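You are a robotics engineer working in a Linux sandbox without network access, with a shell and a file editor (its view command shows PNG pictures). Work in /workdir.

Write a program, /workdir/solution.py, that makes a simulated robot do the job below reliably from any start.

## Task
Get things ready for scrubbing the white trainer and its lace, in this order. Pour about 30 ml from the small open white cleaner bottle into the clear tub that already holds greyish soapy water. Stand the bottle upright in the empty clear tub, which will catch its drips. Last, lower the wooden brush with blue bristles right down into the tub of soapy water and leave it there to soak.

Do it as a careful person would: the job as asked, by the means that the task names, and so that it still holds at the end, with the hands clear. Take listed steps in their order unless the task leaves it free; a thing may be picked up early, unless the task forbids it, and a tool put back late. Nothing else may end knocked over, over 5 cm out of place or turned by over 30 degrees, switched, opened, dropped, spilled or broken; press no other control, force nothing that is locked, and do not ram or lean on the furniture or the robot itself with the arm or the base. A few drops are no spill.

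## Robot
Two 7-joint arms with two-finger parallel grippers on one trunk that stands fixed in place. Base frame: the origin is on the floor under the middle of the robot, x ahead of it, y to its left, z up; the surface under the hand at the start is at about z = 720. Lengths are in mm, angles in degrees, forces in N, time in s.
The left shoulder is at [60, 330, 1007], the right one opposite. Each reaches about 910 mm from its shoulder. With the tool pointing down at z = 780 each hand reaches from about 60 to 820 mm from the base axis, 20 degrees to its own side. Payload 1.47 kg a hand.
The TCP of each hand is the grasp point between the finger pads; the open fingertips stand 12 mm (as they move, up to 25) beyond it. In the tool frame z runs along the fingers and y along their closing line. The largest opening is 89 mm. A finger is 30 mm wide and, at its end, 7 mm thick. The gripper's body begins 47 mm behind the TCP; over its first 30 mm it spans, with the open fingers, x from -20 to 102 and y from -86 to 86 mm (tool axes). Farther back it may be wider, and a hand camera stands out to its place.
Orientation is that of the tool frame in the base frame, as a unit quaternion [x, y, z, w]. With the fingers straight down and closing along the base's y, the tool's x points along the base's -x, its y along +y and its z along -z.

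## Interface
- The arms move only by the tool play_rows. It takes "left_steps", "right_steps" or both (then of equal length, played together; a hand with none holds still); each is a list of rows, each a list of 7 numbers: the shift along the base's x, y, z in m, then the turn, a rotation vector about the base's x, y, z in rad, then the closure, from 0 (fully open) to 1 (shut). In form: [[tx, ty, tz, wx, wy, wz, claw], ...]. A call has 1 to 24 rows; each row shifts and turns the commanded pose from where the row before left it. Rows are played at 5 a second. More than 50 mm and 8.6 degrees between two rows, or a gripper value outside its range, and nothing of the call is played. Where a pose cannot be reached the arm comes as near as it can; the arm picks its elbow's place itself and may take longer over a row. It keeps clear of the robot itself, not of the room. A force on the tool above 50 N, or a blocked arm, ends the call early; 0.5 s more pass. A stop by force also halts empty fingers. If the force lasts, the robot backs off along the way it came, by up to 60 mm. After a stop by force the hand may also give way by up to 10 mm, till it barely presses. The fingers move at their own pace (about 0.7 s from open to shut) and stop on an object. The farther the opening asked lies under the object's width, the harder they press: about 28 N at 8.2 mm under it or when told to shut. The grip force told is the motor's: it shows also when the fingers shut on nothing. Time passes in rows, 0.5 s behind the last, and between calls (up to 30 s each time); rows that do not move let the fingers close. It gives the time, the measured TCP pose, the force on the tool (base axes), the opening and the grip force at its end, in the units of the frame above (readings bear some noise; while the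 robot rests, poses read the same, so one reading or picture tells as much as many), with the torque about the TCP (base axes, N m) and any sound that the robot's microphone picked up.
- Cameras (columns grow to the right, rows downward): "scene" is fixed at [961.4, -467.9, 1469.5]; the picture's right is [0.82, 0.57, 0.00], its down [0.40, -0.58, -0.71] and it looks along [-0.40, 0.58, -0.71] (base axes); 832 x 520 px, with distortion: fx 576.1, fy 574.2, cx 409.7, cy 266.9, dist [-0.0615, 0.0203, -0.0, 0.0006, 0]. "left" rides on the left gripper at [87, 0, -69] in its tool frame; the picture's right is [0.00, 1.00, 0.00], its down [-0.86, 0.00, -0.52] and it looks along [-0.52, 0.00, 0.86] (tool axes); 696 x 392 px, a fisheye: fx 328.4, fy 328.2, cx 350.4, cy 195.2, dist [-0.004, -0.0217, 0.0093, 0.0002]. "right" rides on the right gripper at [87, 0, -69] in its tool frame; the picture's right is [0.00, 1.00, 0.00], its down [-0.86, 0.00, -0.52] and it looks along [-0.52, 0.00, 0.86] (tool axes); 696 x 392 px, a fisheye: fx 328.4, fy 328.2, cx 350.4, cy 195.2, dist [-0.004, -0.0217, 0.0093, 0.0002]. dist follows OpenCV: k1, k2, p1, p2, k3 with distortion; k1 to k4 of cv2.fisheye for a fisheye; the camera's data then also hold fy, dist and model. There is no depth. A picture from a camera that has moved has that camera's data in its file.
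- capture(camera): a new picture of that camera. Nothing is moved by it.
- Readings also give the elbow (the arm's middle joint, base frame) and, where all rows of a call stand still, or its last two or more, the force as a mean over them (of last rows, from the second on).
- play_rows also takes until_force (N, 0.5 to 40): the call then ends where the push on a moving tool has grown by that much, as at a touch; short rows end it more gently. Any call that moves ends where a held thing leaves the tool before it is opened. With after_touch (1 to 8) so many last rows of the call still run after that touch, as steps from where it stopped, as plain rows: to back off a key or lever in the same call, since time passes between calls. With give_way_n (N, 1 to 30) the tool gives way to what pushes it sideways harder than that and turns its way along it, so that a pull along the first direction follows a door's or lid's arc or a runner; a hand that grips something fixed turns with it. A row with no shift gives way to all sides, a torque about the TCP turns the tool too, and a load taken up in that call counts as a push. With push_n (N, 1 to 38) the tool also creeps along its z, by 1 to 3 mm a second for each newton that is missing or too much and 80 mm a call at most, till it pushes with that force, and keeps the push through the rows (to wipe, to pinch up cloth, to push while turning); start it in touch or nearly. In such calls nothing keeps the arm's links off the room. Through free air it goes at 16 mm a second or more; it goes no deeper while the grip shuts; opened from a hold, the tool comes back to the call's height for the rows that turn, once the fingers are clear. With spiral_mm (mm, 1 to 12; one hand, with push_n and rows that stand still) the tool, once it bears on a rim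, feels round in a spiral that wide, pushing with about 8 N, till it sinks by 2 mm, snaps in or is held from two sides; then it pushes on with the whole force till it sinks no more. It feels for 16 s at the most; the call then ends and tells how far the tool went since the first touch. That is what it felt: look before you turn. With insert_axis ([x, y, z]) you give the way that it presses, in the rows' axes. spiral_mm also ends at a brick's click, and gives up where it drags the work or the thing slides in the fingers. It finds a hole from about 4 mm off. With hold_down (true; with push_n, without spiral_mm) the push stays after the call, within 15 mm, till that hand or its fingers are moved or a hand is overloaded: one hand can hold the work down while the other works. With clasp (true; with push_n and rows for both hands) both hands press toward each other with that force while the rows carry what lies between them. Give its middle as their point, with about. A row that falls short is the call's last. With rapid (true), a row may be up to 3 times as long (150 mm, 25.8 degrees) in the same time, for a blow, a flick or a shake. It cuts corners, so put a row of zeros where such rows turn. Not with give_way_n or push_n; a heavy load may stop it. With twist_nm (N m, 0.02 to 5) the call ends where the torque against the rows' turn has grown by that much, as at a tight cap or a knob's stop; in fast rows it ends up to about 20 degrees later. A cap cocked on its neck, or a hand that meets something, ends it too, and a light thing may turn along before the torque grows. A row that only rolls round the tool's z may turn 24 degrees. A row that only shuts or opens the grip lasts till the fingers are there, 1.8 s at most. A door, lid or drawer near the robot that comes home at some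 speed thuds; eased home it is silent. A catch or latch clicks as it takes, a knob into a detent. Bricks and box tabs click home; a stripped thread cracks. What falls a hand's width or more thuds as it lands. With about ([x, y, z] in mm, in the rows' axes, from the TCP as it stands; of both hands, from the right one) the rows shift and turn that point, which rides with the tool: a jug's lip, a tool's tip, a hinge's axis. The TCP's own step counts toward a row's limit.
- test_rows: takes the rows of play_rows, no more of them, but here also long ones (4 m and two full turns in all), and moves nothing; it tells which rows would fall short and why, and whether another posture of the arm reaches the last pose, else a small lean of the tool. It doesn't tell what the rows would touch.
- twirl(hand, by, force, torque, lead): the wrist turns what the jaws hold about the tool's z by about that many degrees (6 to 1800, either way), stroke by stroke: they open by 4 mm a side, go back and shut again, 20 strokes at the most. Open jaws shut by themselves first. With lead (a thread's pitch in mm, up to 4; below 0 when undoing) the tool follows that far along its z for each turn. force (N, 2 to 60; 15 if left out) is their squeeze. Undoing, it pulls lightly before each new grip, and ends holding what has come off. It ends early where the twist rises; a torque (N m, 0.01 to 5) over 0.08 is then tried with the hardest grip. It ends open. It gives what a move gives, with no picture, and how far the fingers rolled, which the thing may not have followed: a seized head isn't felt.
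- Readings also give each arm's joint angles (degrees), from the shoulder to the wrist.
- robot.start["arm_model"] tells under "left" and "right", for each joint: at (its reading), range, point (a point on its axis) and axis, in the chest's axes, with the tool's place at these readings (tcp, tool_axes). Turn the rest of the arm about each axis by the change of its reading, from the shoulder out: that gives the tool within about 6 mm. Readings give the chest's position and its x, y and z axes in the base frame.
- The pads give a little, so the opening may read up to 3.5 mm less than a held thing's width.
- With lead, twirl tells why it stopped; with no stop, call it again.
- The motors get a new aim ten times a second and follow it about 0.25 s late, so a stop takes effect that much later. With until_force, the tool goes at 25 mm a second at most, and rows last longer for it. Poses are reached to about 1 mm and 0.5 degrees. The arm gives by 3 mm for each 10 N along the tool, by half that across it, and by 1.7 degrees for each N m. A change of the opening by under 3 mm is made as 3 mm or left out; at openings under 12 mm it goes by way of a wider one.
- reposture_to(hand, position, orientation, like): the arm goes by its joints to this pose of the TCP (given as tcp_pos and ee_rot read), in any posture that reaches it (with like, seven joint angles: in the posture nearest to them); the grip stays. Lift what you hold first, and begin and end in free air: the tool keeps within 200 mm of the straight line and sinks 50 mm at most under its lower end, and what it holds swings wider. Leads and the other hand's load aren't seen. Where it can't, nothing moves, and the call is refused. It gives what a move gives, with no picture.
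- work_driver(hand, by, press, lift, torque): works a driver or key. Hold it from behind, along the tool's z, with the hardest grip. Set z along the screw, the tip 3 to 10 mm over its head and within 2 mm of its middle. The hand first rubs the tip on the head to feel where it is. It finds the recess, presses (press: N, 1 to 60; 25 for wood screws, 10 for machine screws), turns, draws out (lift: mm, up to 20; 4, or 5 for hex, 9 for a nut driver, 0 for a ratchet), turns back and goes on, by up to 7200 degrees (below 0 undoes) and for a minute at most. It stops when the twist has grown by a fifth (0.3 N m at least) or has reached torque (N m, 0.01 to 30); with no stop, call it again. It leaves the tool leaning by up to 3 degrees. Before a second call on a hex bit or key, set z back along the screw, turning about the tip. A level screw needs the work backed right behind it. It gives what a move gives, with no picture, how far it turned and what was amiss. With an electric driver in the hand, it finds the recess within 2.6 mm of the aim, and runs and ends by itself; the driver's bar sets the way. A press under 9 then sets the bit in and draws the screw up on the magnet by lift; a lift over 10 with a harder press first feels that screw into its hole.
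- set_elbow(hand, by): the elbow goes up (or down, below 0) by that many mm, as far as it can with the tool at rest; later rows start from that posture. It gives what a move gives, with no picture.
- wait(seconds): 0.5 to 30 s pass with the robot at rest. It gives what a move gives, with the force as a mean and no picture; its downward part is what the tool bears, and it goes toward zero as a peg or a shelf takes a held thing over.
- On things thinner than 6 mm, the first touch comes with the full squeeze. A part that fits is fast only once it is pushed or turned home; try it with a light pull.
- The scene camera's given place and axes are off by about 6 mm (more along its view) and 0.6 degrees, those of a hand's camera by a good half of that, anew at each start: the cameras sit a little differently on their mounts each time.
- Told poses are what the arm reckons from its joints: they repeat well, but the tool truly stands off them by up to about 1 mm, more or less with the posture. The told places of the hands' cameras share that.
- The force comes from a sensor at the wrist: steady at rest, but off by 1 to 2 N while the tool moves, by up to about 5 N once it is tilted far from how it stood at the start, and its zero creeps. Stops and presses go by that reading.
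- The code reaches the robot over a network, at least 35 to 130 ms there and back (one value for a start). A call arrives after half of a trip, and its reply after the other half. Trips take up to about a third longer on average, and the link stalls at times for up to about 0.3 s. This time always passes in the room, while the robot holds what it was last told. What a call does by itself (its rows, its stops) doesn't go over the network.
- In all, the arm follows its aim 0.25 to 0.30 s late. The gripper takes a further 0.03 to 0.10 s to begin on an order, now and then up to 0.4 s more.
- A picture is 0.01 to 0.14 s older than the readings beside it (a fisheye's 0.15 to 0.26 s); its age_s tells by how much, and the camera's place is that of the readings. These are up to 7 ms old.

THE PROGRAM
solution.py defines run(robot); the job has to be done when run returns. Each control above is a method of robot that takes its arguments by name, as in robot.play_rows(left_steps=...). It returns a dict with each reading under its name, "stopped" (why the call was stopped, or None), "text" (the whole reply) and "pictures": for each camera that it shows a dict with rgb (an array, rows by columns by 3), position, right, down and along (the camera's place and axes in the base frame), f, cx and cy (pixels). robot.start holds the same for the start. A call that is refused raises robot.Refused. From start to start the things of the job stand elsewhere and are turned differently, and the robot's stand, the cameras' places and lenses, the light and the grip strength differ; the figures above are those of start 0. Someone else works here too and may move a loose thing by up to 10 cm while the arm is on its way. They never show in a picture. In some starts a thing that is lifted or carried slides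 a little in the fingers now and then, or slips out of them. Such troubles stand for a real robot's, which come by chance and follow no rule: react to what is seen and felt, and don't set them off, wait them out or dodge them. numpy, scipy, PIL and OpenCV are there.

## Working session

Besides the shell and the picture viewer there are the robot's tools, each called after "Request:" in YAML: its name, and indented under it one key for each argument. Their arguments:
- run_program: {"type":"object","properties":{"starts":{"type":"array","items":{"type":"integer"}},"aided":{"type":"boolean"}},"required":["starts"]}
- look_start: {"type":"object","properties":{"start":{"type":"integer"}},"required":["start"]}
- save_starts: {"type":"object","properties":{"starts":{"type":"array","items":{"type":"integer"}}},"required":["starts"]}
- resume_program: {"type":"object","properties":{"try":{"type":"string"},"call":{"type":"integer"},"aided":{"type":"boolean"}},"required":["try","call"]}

Start 0 reads:
t: 0.0
left_tcp_pos: [416.4, 202.0, 1017.8]
left_ee_rot: [0.0, 1.0, 0.0, 0.0]
left_contact_force: [0.0, 0.0, 0.0]
left_ft_torque: [0.0, 0.0, 0.0]
left_grip_width: 88.8
left_grasp_force: 0.0
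left_joint angles: [38.1, -20.0, -15.9, 127.8, -5.7, 71.6, -155.1]
left_elbow: [26.9, 373.9, 1300.0]
right_tcp_pos: [428.7, -173.7, 1074.8]
right_ee_rot: [0.001, 1.0, 0.001, 0.0]
right_contact_force: [0.0, 0.0, 0.0]
right_ft_torque: [0.0, 0.0, 0.0]
right_grip_width: 88.8
right_grasp_force: 0.1
right_joint angles: [83.8, -25.7, -48.7, 114.2, -19.0, 83.7, -139.6]
right_elbow: [89.1, -429.1, 1286.1]
chest position: [-0.1, 0.1, 1007.1]
chest axes: [[1.0, -0.0002, 0.0], [0.0002, 1.0, 0.0], [0.0, 0.0, 1.0]]
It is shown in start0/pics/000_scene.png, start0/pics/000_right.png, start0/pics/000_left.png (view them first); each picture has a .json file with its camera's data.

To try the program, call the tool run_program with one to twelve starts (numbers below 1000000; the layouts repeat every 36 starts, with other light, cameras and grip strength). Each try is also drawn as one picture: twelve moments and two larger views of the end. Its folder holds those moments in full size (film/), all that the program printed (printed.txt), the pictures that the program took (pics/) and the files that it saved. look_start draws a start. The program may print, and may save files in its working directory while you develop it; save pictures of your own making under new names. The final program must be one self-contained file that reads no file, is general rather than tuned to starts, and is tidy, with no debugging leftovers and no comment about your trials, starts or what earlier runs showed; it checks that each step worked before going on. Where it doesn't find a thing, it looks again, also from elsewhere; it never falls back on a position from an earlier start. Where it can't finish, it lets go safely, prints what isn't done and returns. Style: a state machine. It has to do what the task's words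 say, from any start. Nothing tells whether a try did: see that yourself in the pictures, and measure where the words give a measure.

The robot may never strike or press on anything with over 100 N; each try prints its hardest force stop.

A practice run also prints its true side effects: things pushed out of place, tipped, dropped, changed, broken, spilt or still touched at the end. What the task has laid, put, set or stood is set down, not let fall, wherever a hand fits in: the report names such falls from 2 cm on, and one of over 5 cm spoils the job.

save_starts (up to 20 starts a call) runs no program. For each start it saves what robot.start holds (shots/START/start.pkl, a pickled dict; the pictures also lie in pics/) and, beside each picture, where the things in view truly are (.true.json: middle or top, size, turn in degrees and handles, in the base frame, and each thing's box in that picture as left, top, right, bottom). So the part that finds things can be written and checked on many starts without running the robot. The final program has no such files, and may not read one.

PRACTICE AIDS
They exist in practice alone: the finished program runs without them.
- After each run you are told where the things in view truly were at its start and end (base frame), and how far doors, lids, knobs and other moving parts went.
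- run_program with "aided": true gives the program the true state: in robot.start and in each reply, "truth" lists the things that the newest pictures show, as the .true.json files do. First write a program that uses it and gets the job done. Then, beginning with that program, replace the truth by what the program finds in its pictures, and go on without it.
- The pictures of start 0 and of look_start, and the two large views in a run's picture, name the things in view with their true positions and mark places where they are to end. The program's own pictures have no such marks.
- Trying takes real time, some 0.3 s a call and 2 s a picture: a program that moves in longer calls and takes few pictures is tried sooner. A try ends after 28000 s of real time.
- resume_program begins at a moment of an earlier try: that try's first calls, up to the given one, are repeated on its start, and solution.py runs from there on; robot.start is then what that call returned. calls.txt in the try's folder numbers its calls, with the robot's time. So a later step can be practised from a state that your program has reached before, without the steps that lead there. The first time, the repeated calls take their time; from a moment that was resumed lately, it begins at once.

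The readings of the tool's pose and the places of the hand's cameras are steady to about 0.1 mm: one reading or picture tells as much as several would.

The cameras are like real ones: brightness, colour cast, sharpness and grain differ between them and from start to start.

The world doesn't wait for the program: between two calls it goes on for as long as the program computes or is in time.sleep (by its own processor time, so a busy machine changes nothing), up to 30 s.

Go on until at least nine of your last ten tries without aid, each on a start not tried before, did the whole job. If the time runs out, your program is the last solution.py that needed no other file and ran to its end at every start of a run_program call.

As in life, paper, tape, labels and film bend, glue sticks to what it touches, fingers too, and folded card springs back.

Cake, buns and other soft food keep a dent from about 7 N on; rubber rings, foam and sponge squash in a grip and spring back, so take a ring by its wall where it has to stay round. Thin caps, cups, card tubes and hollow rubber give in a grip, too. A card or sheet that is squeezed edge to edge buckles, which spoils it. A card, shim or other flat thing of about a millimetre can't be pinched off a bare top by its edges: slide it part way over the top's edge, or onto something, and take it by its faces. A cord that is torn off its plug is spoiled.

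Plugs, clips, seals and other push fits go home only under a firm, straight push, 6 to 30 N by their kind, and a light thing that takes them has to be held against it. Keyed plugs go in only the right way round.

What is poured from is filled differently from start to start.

```bash
cd /workdir; ls -laR . | head -50; cat start0/pics/*.json; nproc; free -g; python3 -c "import cv2, numpy, scipy, sys; print(cv2.__version__, numpy.__version__, scipy.__version__, sys.version)"
```

```text
.:
total 16
drwxr-xr-x  4 agent agent 4096 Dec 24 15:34 .
drwxr-xr-x 22 root  root  4096 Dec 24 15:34 ..
drwxr-xr-x  2 agent agent 4096 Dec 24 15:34 pics
drwxr-xr-x  3 agent agent 4096 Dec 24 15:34 start0

./pics:
total 8
drwxr-xr-x 2 agent agent 4096 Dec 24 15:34 .
drwxr-xr-x 4 agent agent 4096 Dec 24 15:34 ..

./start0:
total 12
drwxr-xr-x 3 agent agent 4096 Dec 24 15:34 .
drwxr-xr-x 4 agent agent 4096 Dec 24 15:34 ..
drwxr-xr-x 2 agent agent 4096 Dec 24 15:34 pics

./start0/pics:
total 1244
drwxr-xr-x 2 agent agent   4096 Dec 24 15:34 .
drwxr-xr-x 3 agent agent   4096 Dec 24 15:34 ..
-rw-r--r-- 1 agent agent    267 Jan  1  1970 000_left.json
-rw-r--r-- 1 agent agent 369377 Jan  1  1970 000_left.png
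-rw-r--r-- 1 agent agent    270 Jan  1  1970 000_right.json
-rw-r--r-- 1 agent agent 351493 Jan  1  1970 000_right.png
-rw-r--r-- 1 agent agent    270 Jan  1  1970 000_scene.json
-rw-r--r-- 1 agent agent 525032 Jan  1  1970 000_scene.png
{"position": [330.0, 202.6, 1086.3], "right": [-0.0003, 1.0, 0.0005], "down": [0.8557, -0.0, 0.5174], "along": [0.5174, 0.0006, -0.8557], "f": 328.4, "cx": 350.4, "cy": 195.2, "fy": 328.2, "dist": [-0.004, -0.0217, 0.0093, 0.0002], "model": "fisheye", "age_s": 0.178}{"position": [341.8, -175.1, 1143.5], "right": [0.0006, 1.0, 0.0017], "down": [0.8566, -0.0014, 0.5161], "along": [0.5161, 0.0011, -0.8566], "f": 328.4, "cx": 350.4, "cy": 195.2, "fy": 328.2, "dist": [-0.004, -0.0217, 0.0093, 0.0002], "model": "fisheye", "age_s": 0.198}{"position": [961.4, -467.9, 1469.5], "right": [0.8235, 0.5673, 0.0], "down": [0.4016, -0.583, -0.7063], "along": [-0.4006, 0.5816, -0.708], "f": 576.1, "cx": 409.7, "cy": 266.9, "fy": 574.2, "dist": [-0.0615, 0.0203, -0.0, 0.0006, 0], "model": "radial", "age_s": 0.055}2
               total        used        free      shared  buff/cache   available
Mem:               3           0           3           0           0           3
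Swap:              0           0           0
4.12.0 2.3.5 1.16.1 3.13.15 (main, Aug  5 2026, 12:25:43) [GCC 15.3.0]
```

View /workdir/start0/pics/000_scene.png

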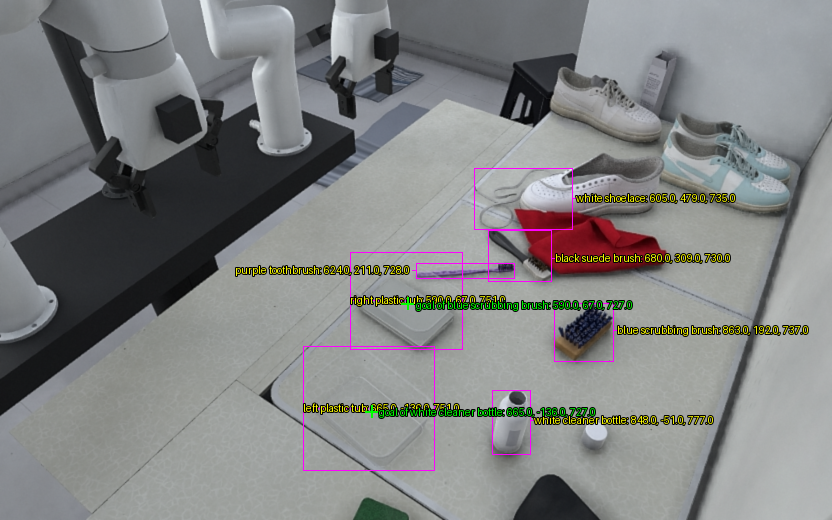

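View /workdir/start0/pics/000_right.png

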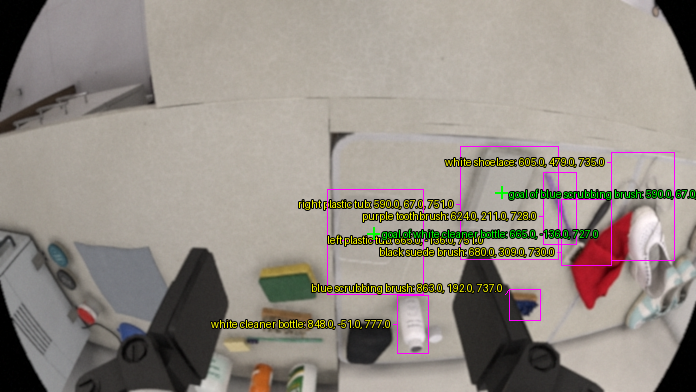

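View /workdir/start0/pics/000_left.png

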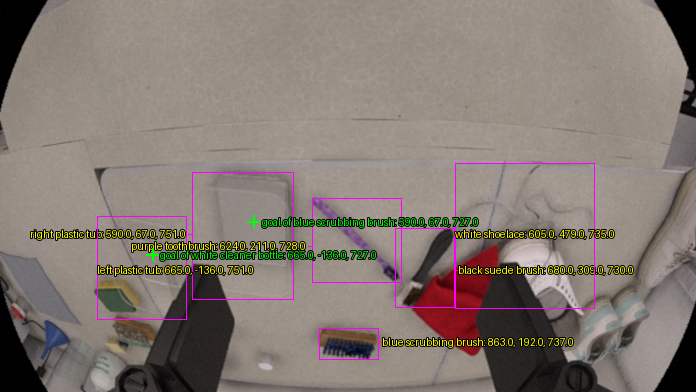

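Request:
save_starts:
  starts: [0,1,2,3,4,5,6,7,8,9,10,11,12,13,14,15,16,17,18,19]

```text
shots/0: start.pkl, pics/000_scene.true.json, pics/000_right.true.json, pics/000_left.true.json
shots/1: start.pkl, pics/000_scene.true.json, pics/000_right.true.json, pics/000_left.true.json
shots/2: start.pkl, pics/000_scene.true.json, pics/000_right.true.json, pics/000_left.true.json
shots/3: start.pkl, pics/000_scene.true.json, pics/000_right.true.json, pics/000_left.true.json
shots/4: start.pkl, pics/000_scene.true.json, pics/000_right.true.json, pics/000_left.true.json
shots/5: start.pkl, pics/000_scene.true.json, pics/000_right.true.json, pics/000_left.true.json
shots/6: start.pkl, pics/000_scene.true.json, pics/000_right.true.json, pics/000_left.true.json
shots/7: start.pkl, pics/000_scene.true.json, pics/000_right.true.json, pics/000_left.true.json
shots/8: start.pkl, pics/000_scene.true.json, pics/000_right.true.json, pics/000_left.true.json
shots/9: start.pkl, pics/000_scene.true.json, pics/000_right.true.json, pics/000_left.true.json
shots/10: start.pkl, pics/000_scene.true.json, pics/000_right.true.json, pics/000_left.true.json
shots/11: start.pkl, pics/000_scene.true.json, pics/000_right.true.json, pics/000_left.true.json
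shots/12: start.pkl, pics/000_scene.true.json, pics/000_right.true.json, pics/000_left.true.json
shots/13: start.pkl, pics/000_scene.true.json, pics/000_right.true.json, pics/000_left.true.json
shots/14: start.pkl, pics/000_scene.true.json, pics/000_right.true.json, pics/000_left.true.json
shots/15: start.pkl, pics/000_scene.true.json, pics/000_right.true.json, pics/000_left.true.json
shots/16: start.pkl, pics/000_scene.true.json, pics/000_right.true.json, pics/000_left.true.json
shots/17: start.pkl, pics/000_scene.true.json, pics/000_right.true.json, pics/000_left.true.json
shots/18: start.pkl, pics/000_scene.true.json, pics/000_right.true.json, pics/000_left.true.json
shots/19: start.pkl, pics/000_scene.true.json, pics/000_right.true.json, pics/000_left.true.json
```

```bash
cd /workdir; ls shots/0 shots/0/pics; cat shots/0/pics/000_scene.true.json; echo; python3 -c "
import pickle
s=pickle.load(open('shots/0/start.pkl','rb'))
for k,v in s.items():
    if k=='pictures':
        for c,p in v.items(): print(c,{a:(b if a!='rgb' else b.shape) for a,b in p.items()})
    else: print(k,v)
"
```

```text
shots/0:
pics
start.pkl

shots/0/pics:
000_left.json
000_left.png
000_left.true.json
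000_right.json
000_right.png
000_right.true.json
000_scene.json
000_scene.png
000_scene.true.json
{"time_s": 0.0, "things": [{"name": "white cleaner bottle", "centre": [848.0, -51.0, 777.0], "size": [40.0, 40.0, 114.0], "yaw": -92.0, "tilt": 0, "foot_top_z": [720.0, 834.0], "box": [492, 390, 530, 454]}, {"name": "right plastic tub", "centre": [590.0, 67.0, 751.0], "size": [112.0, 162.0, 62.0], "yaw": -96.0, "tilt": 0, "foot_top_z": [720.0, 782.0], "box": [350, 252, 462, 349]}, {"name": "left plastic tub", "centre": [665.0, -136.0, 751.0], "size": [112.0, 162.0, 62.0], "yaw": 82.0, "tilt": 0, "foot_top_z": [720.0, 782.0], "box": [303, 346, 434, 470]}, {"name": "blue scrubbing brush", "centre": [863.0, 192.0, 737.0], "size": [104.0, 44.0, 34.0], "yaw": 77.0, "tilt": 0, "foot_top_z": [720.0, 754.0], "box": [554, 303, 613, 361]}, {"name": "purple toothbrush", "centre": [624.0, 211.0, 728.0], "size": [184.0, 12.0, 16.0], "yaw": 40.0, "tilt": 0, "foot_top_z": [720.0, 735.0], "box": [416, 263, 514, 278]}, {"name": "black suede brush", "centre": [680.0, 309.0, 730.0], "size": [162.0, 30.0, 21.0], "yaw": -20.0, "tilt": 0, "foot_top_z": [720.0, 741.0], "box": [488, 230, 551, 281]}, {"name": "white shoelace", "centre": [605.0, 479.0, 735.0], "corners": [[707.0, 482.0, 785.0], [606.0, 604.0, 721.0], [504.0, 456.0, 721.0], [593.0, 352.0, 721.0]], "top_z": 788.0, "box": [474, 168, 572, 229]}]}
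stopped None
text t: 0.0
left_tcp_pos: [416.4, 202.0, 1017.8]
left_ee_rot: [0.0, 1.0, 0.0, 0.0]
left_contact_force: [0.0, 0.0, 0.0]
left_ft_torque: [0.0, 0.0, 0.0]
left_grip_width: 88.8
left_grasp_force: 0.0
left_joint angles: [38.1, -20.0, -15.9, 127.8, -5.7, 71.6, -155.1]
left_elbow: [26.9, 373.9, 1300.0]
right_tcp_pos: [428.7, -173.7, 1074.8]
right_ee_rot: [0.001, 1.0, 0.001, 0.0]
right_contact_force: [0.0, 0.0, 0.0]
right_ft_torque: [0.0, 0.0, 0.0]
right_grip_width: 88.8
right_grasp_force: 0.1
right_joint angles: [83.8, -25.7, -48.7, 114.2, -19.0, 83.7, -139.6]
right_elbow: [89.1, -429.1, 1286.1]
chest position: [-0.1, 0.1, 1007.1]
chest axes: [[1.0, -0.0002, 0.0], [0.0002, 1.0, 0.0], [0.0, 0.0, 1.0]]
t 0.0
left_tcp_pos [416.4, 202.0, 1017.8]
left_ee_rot [0.0, 1.0, 0.0, 0.0]
left_contact_force [0.0, 0.0, 0.0]
left_ft_torque [0.0, 0.0, 0.0]
left_grip_width 88.8
left_grasp_force 0.0
left_joint angles [38.1, -20.0, -15.9, 127.8, -5.7, 71.6, -155.1]
left_elbow [26.9, 373.9, 1300.0]
right_tcp_pos [428.7, -173.7, 1074.8]
right_ee_rot [0.001, 1.0, 0.001, 0.0]
right_contact_force [0.0, 0.0, 0.0]
right_ft_torque [0.0, 0.0, 0.0]
right_grip_width 88.8
right_grasp_force 0.1
right_joint angles [83.8, -25.7, -48.7, 114.2, -19.0, 83.7, -139.6]
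right_elbow [89.1, -429.1, 1286.1]
chest position [-0.1, 0.1, 1007.1]
chest axes [[1.0, -0.0002, 0.0], [0.0002, 1.0, 0.0], [0.0, 0.0, 1.0]]
scene {'position': array([ 961.4, -467.9, 1469.5]), 'right': array([0.8235, 0.5673, 0.    ]), 'down': array([ 0.4016, -0.583 , -0.7063]), 'along': array([-0.4006,  0.5816, -0.708 ]), 'f': 576.1, 'cx': 409.7, 'cy': 266.9, 'fy': 574.2, 'dist': array([-0.0615,  0.0203, -0.    ,  0.0006,  0.    ]), 'model': 'radial', 'age_s': 0.055, 'rgb': (520, 832, 3)}
right {'position': array([ 341.8, -175.1, 1143.5]), 'right': array([6.0e-04, 1.0e+00, 1.7e-03]), 'down': array([ 0.8566, -0.0014,  0.5161]), 'along': array([ 0.5161,  0.0011, -0.8566]), 'f': 328.4, 'cx': 350.4, 'cy': 195.2, 'fy': 328.2, 'dist': array([-0.004 , -0.0217,  0.0093,  0.0002]), 'model': 'fisheye', 'age_s': 0.198, 'rgb': (392, 696, 3)}
left {'position': array([ 330. ,  202.6, 1086.3]), 'right': array([-3.e-04,  1.e+00,  5.e-04]), 'down': array([ 0.8557, -0.    ,  0.5174]), 'along': array([ 5.174e-01,  6.000e-04, -8.557e-01]), 'f': 328.4, 'cx': 350.4, 'cy': 195.2, 'fy': 328.2, 'dist': array([-0.004 , -0.0217,  0.0093,  0.0002]), 'model': 'fisheye', 'age_s': 0.178, 'rgb': (392, 696, 3)}
arm_model {'left': {'at': [38.09, -20.03, -15.93, 127.83, -5.71, 71.56, -155.14], 'range': [[-175.0, 175.0], [-116.0, 118.0], [-175.0, 175.0], [-3.0, 181.0], [-175.0, 175.0], [-95.0, 178.0], [-175.0, 175.0]], 'point': [[60.0, 330.0, 0.0], [60.0, 330.0, 0.0], [-19.0, 391.9, 275.3], [27.2, 374.0, 292.6], [347.3, 234.0, 257.5], [347.3, 234.0, 257.5], [416.3, 202.0, 160.5]], 'axis': [[0.0, 0.0, -1.0], [0.6169, 0.787, 0.0], [0.2696, -0.2113, -0.9395], [0.3903, 0.9159, -0.094], [-0.8607, 0.3992, 0.3161], [0.4209, 0.9071, 0.0004], [-0.0005, -0.0002, 1.0]], 'slides': [False, False, False, False, False, False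, False], 'tcp': [416.4, 202.1, 10.7], 'tool_axes': [[-1.0, 0.0005, -0.0005], [0.0005, 1.0, 0.0002], [0.0005, 0.0002, -1.0]]}, 'right': {'at': [83.84, -25.66, -48.66, 114.22, -18.98, 83.71, -139.63], 'range': [[-175.0, 175.0], [-116.0, 118.0], [-175.0, 175.0], [-3.0, 181.0], [-175.0, 175.0], [-95.0, 178.0], [-175.0, 175.0]], 'point': [[60.0, -330.0, 0.0], [60.0, -330.0, 0.0], [46.4, -456.1, 264.1], [88.9, -429.3, 279.1], [371.1, -223.3, 314.6], [371.1, -223.3, 314.6], [429.0, -173.9, 217.6]], 'axis': [[0.0, 0.0, 1.0], [-0.9942, 0.1073, 0.0], [-0.0465, -0.4305, 0.9014], [-0.584, 0.7438, 0.3251], [0.7581, 0.6429, -0.109], [-0.6466, 0.7628, 0.0019], [-0.0009, 0.0018, -1.0]], 'slides': [False, False, False, False, False, False, False], 'tcp': [428.8, -173.7, 67.8], 'tool_axes': [[-1.0, 0.0014, 0.0009], [0.0014, 1.0, 0.0018], [-0.0009, 0.0018, -1.0]]}}
```

View /workdir/shots/0/pics/000_scene.png

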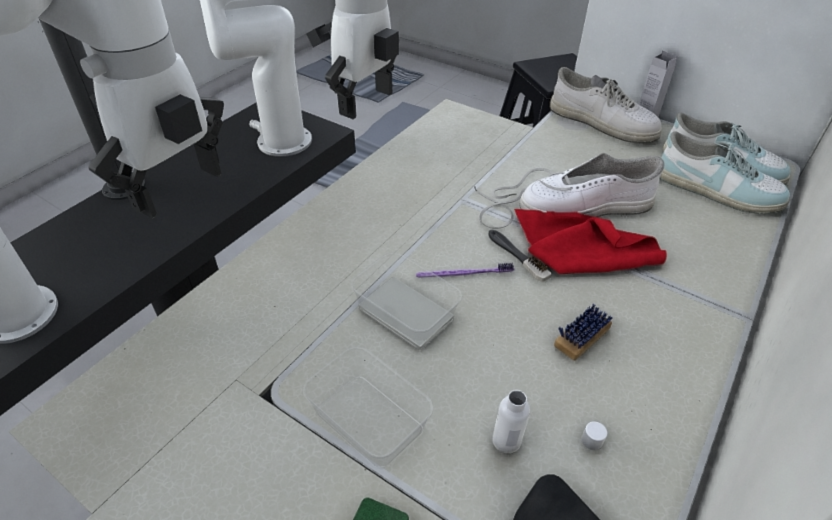

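Request:
save_starts:
  starts: [20,21,22,23,24,25,26,27,28,29,30,31,32,33,34,35]

```text
shots/20: start.pkl, pics/000_scene.true.json, pics/000_right.true.json, pics/000_left.true.json
shots/21: start.pkl, pics/000_scene.true.json, pics/000_right.true.json, pics/000_left.true.json
shots/22: start.pkl, pics/000_scene.true.json, pics/000_right.true.json, pics/000_left.true.json
shots/23: start.pkl, pics/000_scene.true.json, pics/000_right.true.json, pics/000_left.true.json
shots/24: start.pkl, pics/000_scene.true.json, pics/000_right.true.json, pics/000_left.true.json
shots/25: start.pkl, pics/000_scene.true.json, pics/000_right.true.json, pics/000_left.true.json
shots/26: start.pkl, pics/000_scene.true.json, pics/000_right.true.json, pics/000_left.true.json
shots/27: start.pkl, pics/000_scene.true.json, pics/000_right.true.json, pics/000_left.true.json
shots/28: start.pkl, pics/000_scene.true.json, pics/000_right.true.json, pics/000_left.true.json
shots/29: start.pkl, pics/000_scene.true.json, pics/000_right.true.json, pics/000_left.true.json
shots/30: start.pkl, pics/000_scene.true.json, pics/000_right.true.json, pics/000_left.true.json
shots/31: start.pkl, pics/000_scene.true.json, pics/000_right.true.json, pics/000_left.true.json
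shots/32: start.pkl, pics/000_scene.true.json, pics/000_right.true.json, pics/000_left.true.json
shots/33: start.pkl, pics/000_scene.true.json, pics/000_right.true.json, pics/000_left.true.json
shots/34: start.pkl, pics/000_scene.true.json, pics/000_right.true.json, pics/000_left.true.json
shots/35: start.pkl, pics/000_scene.true.json, pics/000_right.true.json, pics/000_left.true.json
```

```bash
cd /workdir; mkdir -p dev view; cat > dev/tab.py <<'E'
import json,pickle,sys
import numpy as np
for s in range(36):
    T={}
    for c in ['scene','left','right']:
        for t in json.load(open(f'shots/{s}/pics/000_{c}.true.json'))['things']:
            T.setdefault(t['name'],t)
    st=pickle.load(open(f'shots/{s}/start.pkl','rb'))
    o=f'{s:2d} '
    for n in ['white cleaner bottle','right plastic tub','left plastic tub','blue scrubbing brush']:
        t=T.get(n)
        o+= (f"| {t['centre'][0]:4.0f} {t['centre'][1]:4.0f} y{t['yaw']:4.0f} z{t['foot_top_z'][0]:.0f} {[int(x) for x in t['size']]} " if t else '| none ')
    print(o, st['pictures']['scene']['position'])
E
python3 dev/tab.py
python3 - <<'E'
import cv2,numpy as np
for k in range(4):
    ims=[]
    for s in range(k*9,k*9+9):
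        im=cv2.imread(f'/workdir/shots/{s}/pics/000_scene.png'); im=cv2.resize(im,(624,390),interpolation=cv2.INTER_AREA)
        cv2.putText(im,str(s),(5,25),0,0.8,(0,255,255),2); ims.append(im)
    cv2.imwrite(f'/workdir/view/m{k}.png',np.vstack([np.hstack(ims[i:i+3]) for i in (0,3,6)]))
E
```

```text
 0 |  848  -51 y -92 z720 [40, 40, 114] |  590   67 y -96 z720 [112, 162, 62] |  665 -136 y  82 z720 [112, 162, 62] |  863  192 y  77 z720 [104, 44, 34]  [ 961.4 -467.9 1469.5]
 1 |  769   53 y-140 z720 [40, 40, 114] |  615    2 y -94 z720 [112, 162, 62] |  700 -160 y -90 z720 [112, 162, 62] |  872  136 y -37 z720 [104, 44, 34]  [ 949.  -376.5 1582.1]
 2 |  889   25 y 115 z720 [40, 40, 114] |  580   10 y   0 z720 [112, 162, 62] |  629 -173 y -81 z720 [112, 162, 62] |  762  166 y 107 z720 [104, 44, 34]  [ 658.3 -521.8 1553.3]
 3 |  735  -82 y -34 z720 [40, 40, 114] |  630  -40 y   0 z720 [112, 162, 62] |  796 -204 y -88 z720 [112, 162, 62] |  843   97 y-164 z720 [104, 44, 34]  [ 846.2  534.4 1460. ]
 4 |  810  221 y 153 z720 [40, 40, 114] |  580   60 y   0 z720 [112, 162, 62] |  650 -110 y -90 z720 [112, 162, 62] |  725  166 y  64 z720 [104, 44, 34]  [ 362.7 -451.3 1490.1]
 5 |  760 -147 y-129 z720 [40, 40, 114] |  568   -6 y-111 z720 [112, 162, 62] |  600 -185 y  97 z720 [112, 162, 62] |  809  141 y -47 z720 [104, 44, 34]  [ 894.   316.4 1577.4]
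 6 |  716  108 y -63 z720 [40, 40, 114] |  625    5 y -94 z720 [112, 162, 62] |  650 -160 y -90 z720 [112, 162, 62] |  808  148 y -81 z720 [104, 44, 34]  [ 984.7 -440.  1441.8]
 7 |  862  237 y  -7 z720 [40, 40, 114] |  598   48 y-115 z720 [112, 162, 62] |  650 -110 y -90 z720 [112, 162, 62] |  794  172 y-178 z720 [104, 44, 34]  [1042.4 -269.7 1624.9]
 8 |  862 -108 y -10 z720 [40, 40, 114] |  602   47 y-115 z720 [112, 162, 62] |  700 -110 y -90 z720 [112, 162, 62] |  812  194 y  55 z720 [104, 44, 34]  [ 988.3 -408.  1451. ]
 9 |  914  247 y-131 z720 [40, 40, 114] |  529    5 y  87 z720 [112, 162, 62] |  598 -172 y -70 z720 [112, 162, 62] |  787  160 y-172 z720 [104, 44, 34]  [ 693.6  729.5 1378.3]
10 |  709    5 y  65 z720 [40, 40, 114] |  526   71 y -89 z720 [112, 162, 62] |  696 -123 y-113 z720 [112, 162, 62] |  795  208 y   5 z720 [104, 44, 34]  [ 950.6 -598.  1321.9]
11 |  889   84 y  -9 z720 [40, 40, 114] |  607   13 y -87 z720 [112, 162, 62] |  650 -160 y -90 z720 [112, 162, 62] |  742  131 y  75 z720 [104, 44, 34]  [ 995.8 -379.4 1594.7]
12 |  904   66 y  -5 z720 [40, 40, 114] |  613  -12 y -76 z720 [112, 162, 62] |  659 -190 y-104 z720 [112, 162, 62] |  808  166 y 113 z720 [104, 44, 34]  [ 762.4 -453.1 1562.4]
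13 |  850  -29 y 179 z720 [40, 40, 114] |  580   10 y   0 z720 [112, 162, 62] |  618 -171 y -88 z720 [112, 162, 62] |  832  134 y-150 z720 [104, 44, 34]  [ 990.9 -892.8 1578.5]
14 |  870  183 y-116 z720 [40, 40, 114] |  580   60 y   0 z720 [112, 162, 62] |  650 -110 y -90 z720 [112, 162, 62] |  747  144 y  81 z720 [104, 44, 34]  [ 367.6  613.9 1377.1]
15 |  924  141 y -74 z720 [40, 40, 114] |  625  114 y  77 z720 [112, 162, 62] |  650  -60 y -90 z720 [112, 162, 62] |  824  250 y -89 z720 [104, 44, 34]  [ 879.8 -501.5 1420. ]
16 |  759  -49 y  45 z720 [40, 40, 114] |  594   15 y  95 z720 [112, 162, 62] |  700 -160 y -90 z720 [112, 162, 62] |  866  137 y 106 z720 [104, 44, 34]  [ 976.5 -523.7 1419.9]
17 |  776 -107 y 130 z720 [40, 40, 114] |  580   10 y   0 z720 [112, 162, 62] |  650 -160 y -90 z720 [112, 162, 62] |  699  166 y -97 z720 [104, 44, 34]  [ 956.7 -366.3 1469.9]
18 |  917  123 y 135 z720 [40, 40, 114] |  580   10 y   0 z720 [112, 162, 62] |  630 -178 y -80 z720 [112, 162, 62] |  744  107 y-158 z720 [104, 44, 34]  [ 486.5  892.1 1586.9]
19 |  903   88 y  53 z720 [40, 40, 114] |  580   10 y   0 z720 [112, 162, 62] |  650 -160 y -90 z720 [112, 162, 62] |  787  185 y -40 z720 [104, 44, 34]  [ 846.   623.3 1382.6]
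20 |  805 -235 y -66 z720 [40, 40, 114] |  582  -54 y  75 z720 [112, 162, 62] |  650 -210 y -90 z720 [112, 162, 62] |  772   51 y  -8 z720 [104, 44, 34]  [ 579.  -634.4 1462.9]
21 |  758   -9 y -81 z720 [40, 40, 114] |  617    0 y   1 z720 [112, 162, 62] |  650 -160 y -90 z720 [112, 162, 62] |  771   91 y-170 z720 [104, 44, 34]  [ 722.6 -459.1 1537.4]
22 |  807  -87 y-172 z720 [40, 40, 114] |  630   10 y   0 z720 [112, 162, 62] |  662 -169 y  87 z720 [112, 162, 62] |  839  153 y 111 z720 [104, 44, 34]  [1062.5 -318.9 1499.2]
23 |  858   24 y   4 z720 [40, 40, 114] |  580   10 y   0 z720 [112, 162, 62] |  678 -167 y -81 z720 [112, 162, 62] |  804  205 y-159 z720 [104, 44, 34]  [1005.  -497.2 1406.4]
24 |  820   -9 y 110 z720 [40, 40, 114] |  580   60 y   0 z720 [112, 162, 62] |  650 -110 y -90 z720 [112, 162, 62] |  761  128 y 120 z720 [104, 44, 34]  [ 614.8 -638.9 1302.4]
25 |  907  178 y  87 z720 [40, 40, 114] |  580   10 y   0 z720 [112, 162, 62] |  706 -175 y  -6 z720 [112, 162, 62] |  810  153 y  86 z720 [104, 44, 34]  [ 755.  -582.9 1581.2]
26 |  856  130 y -16 z720 [40, 40, 114] |  630  -40 y   0 z720 [112, 162, 62] |  687 -228 y 109 z720 [112, 162, 62] |  775   97 y  98 z720 [104, 44, 34]  [ 975.4 -635.  1438.5]
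27 |  819   44 y-128 z720 [40, 40, 114] |  593  -32 y  90 z720 [112, 162, 62] |  656 -175 y -83 z720 [112, 162, 62] |  789  149 y  76 z720 [104, 44, 34]  [ 909.1  541.1 1366.1]
28 |  723   16 y  72 z720 [40, 40, 114] |  580   10 y   0 z720 [112, 162, 62] |  627 -152 y  97 z720 [112, 162, 62] |  823  188 y 133 z720 [104, 44, 34]  [1002.4 -505.5 1384.8]
29 |  755  -22 y 171 z720 [40, 40, 114] |  605  -68 y -99 z720 [112, 162, 62] |  650 -210 y -90 z720 [112, 162, 62] |  803  126 y 135 z720 [104, 44, 34]  [ 629.6 -599.6 1486.5]
30 |  750   -2 y -56 z720 [40, 40, 114] |  570   35 y -69 z720 [112, 162, 62] |  606 -140 y  89 z720 [112, 162, 62] |  776  190 y-124 z720 [104, 44, 34]  [ 958.1 -484.4 1370.8]
31 |  764 -158 y  12 z720 [40, 40, 114] |  580   10 y   0 z720 [112, 162, 62] |  602 -171 y   4 z720 [112, 162, 62] |  800  190 y  41 z720 [104, 44, 34]  [ 619.  -694.2 1332.7]
32 |  927 -175 y  63 z720 [40, 40, 114] |  526 -233 y -89 z720 [112, 162, 62] |  612 -367 y  86 z720 [112, 162, 62] |  733  -65 y -18 z720 [104, 44, 34]  [ 837.  -858.3 1372.3]
33 |  878   72 y 165 z720 [40, 40, 114] |  630   10 y   0 z720 [112, 162, 62] |  723 -178 y -76 z720 [112, 162, 62] |  770  137 y-150 z720 [104, 44, 34]  [ 938.2 -440.  1522.4]
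34 |  866   97 y 154 z720 [40, 40, 114] |  599    3 y-112 z720 [112, 162, 62] |  650 -160 y -90 z720 [112, 162, 62] |  747  137 y  82 z720 [104, 44, 34]  [ 854.4  509.2 1478. ]
35 |  821  -58 y 150 z720 [40, 40, 114] |  642  -10 y -70 z720 [112, 162, 62] |  700 -160 y -90 z720 [112, 162, 62] |  864  190 y  81 z720 [104, 44, 34]  [ 721.5  667.2 1392. ]
```

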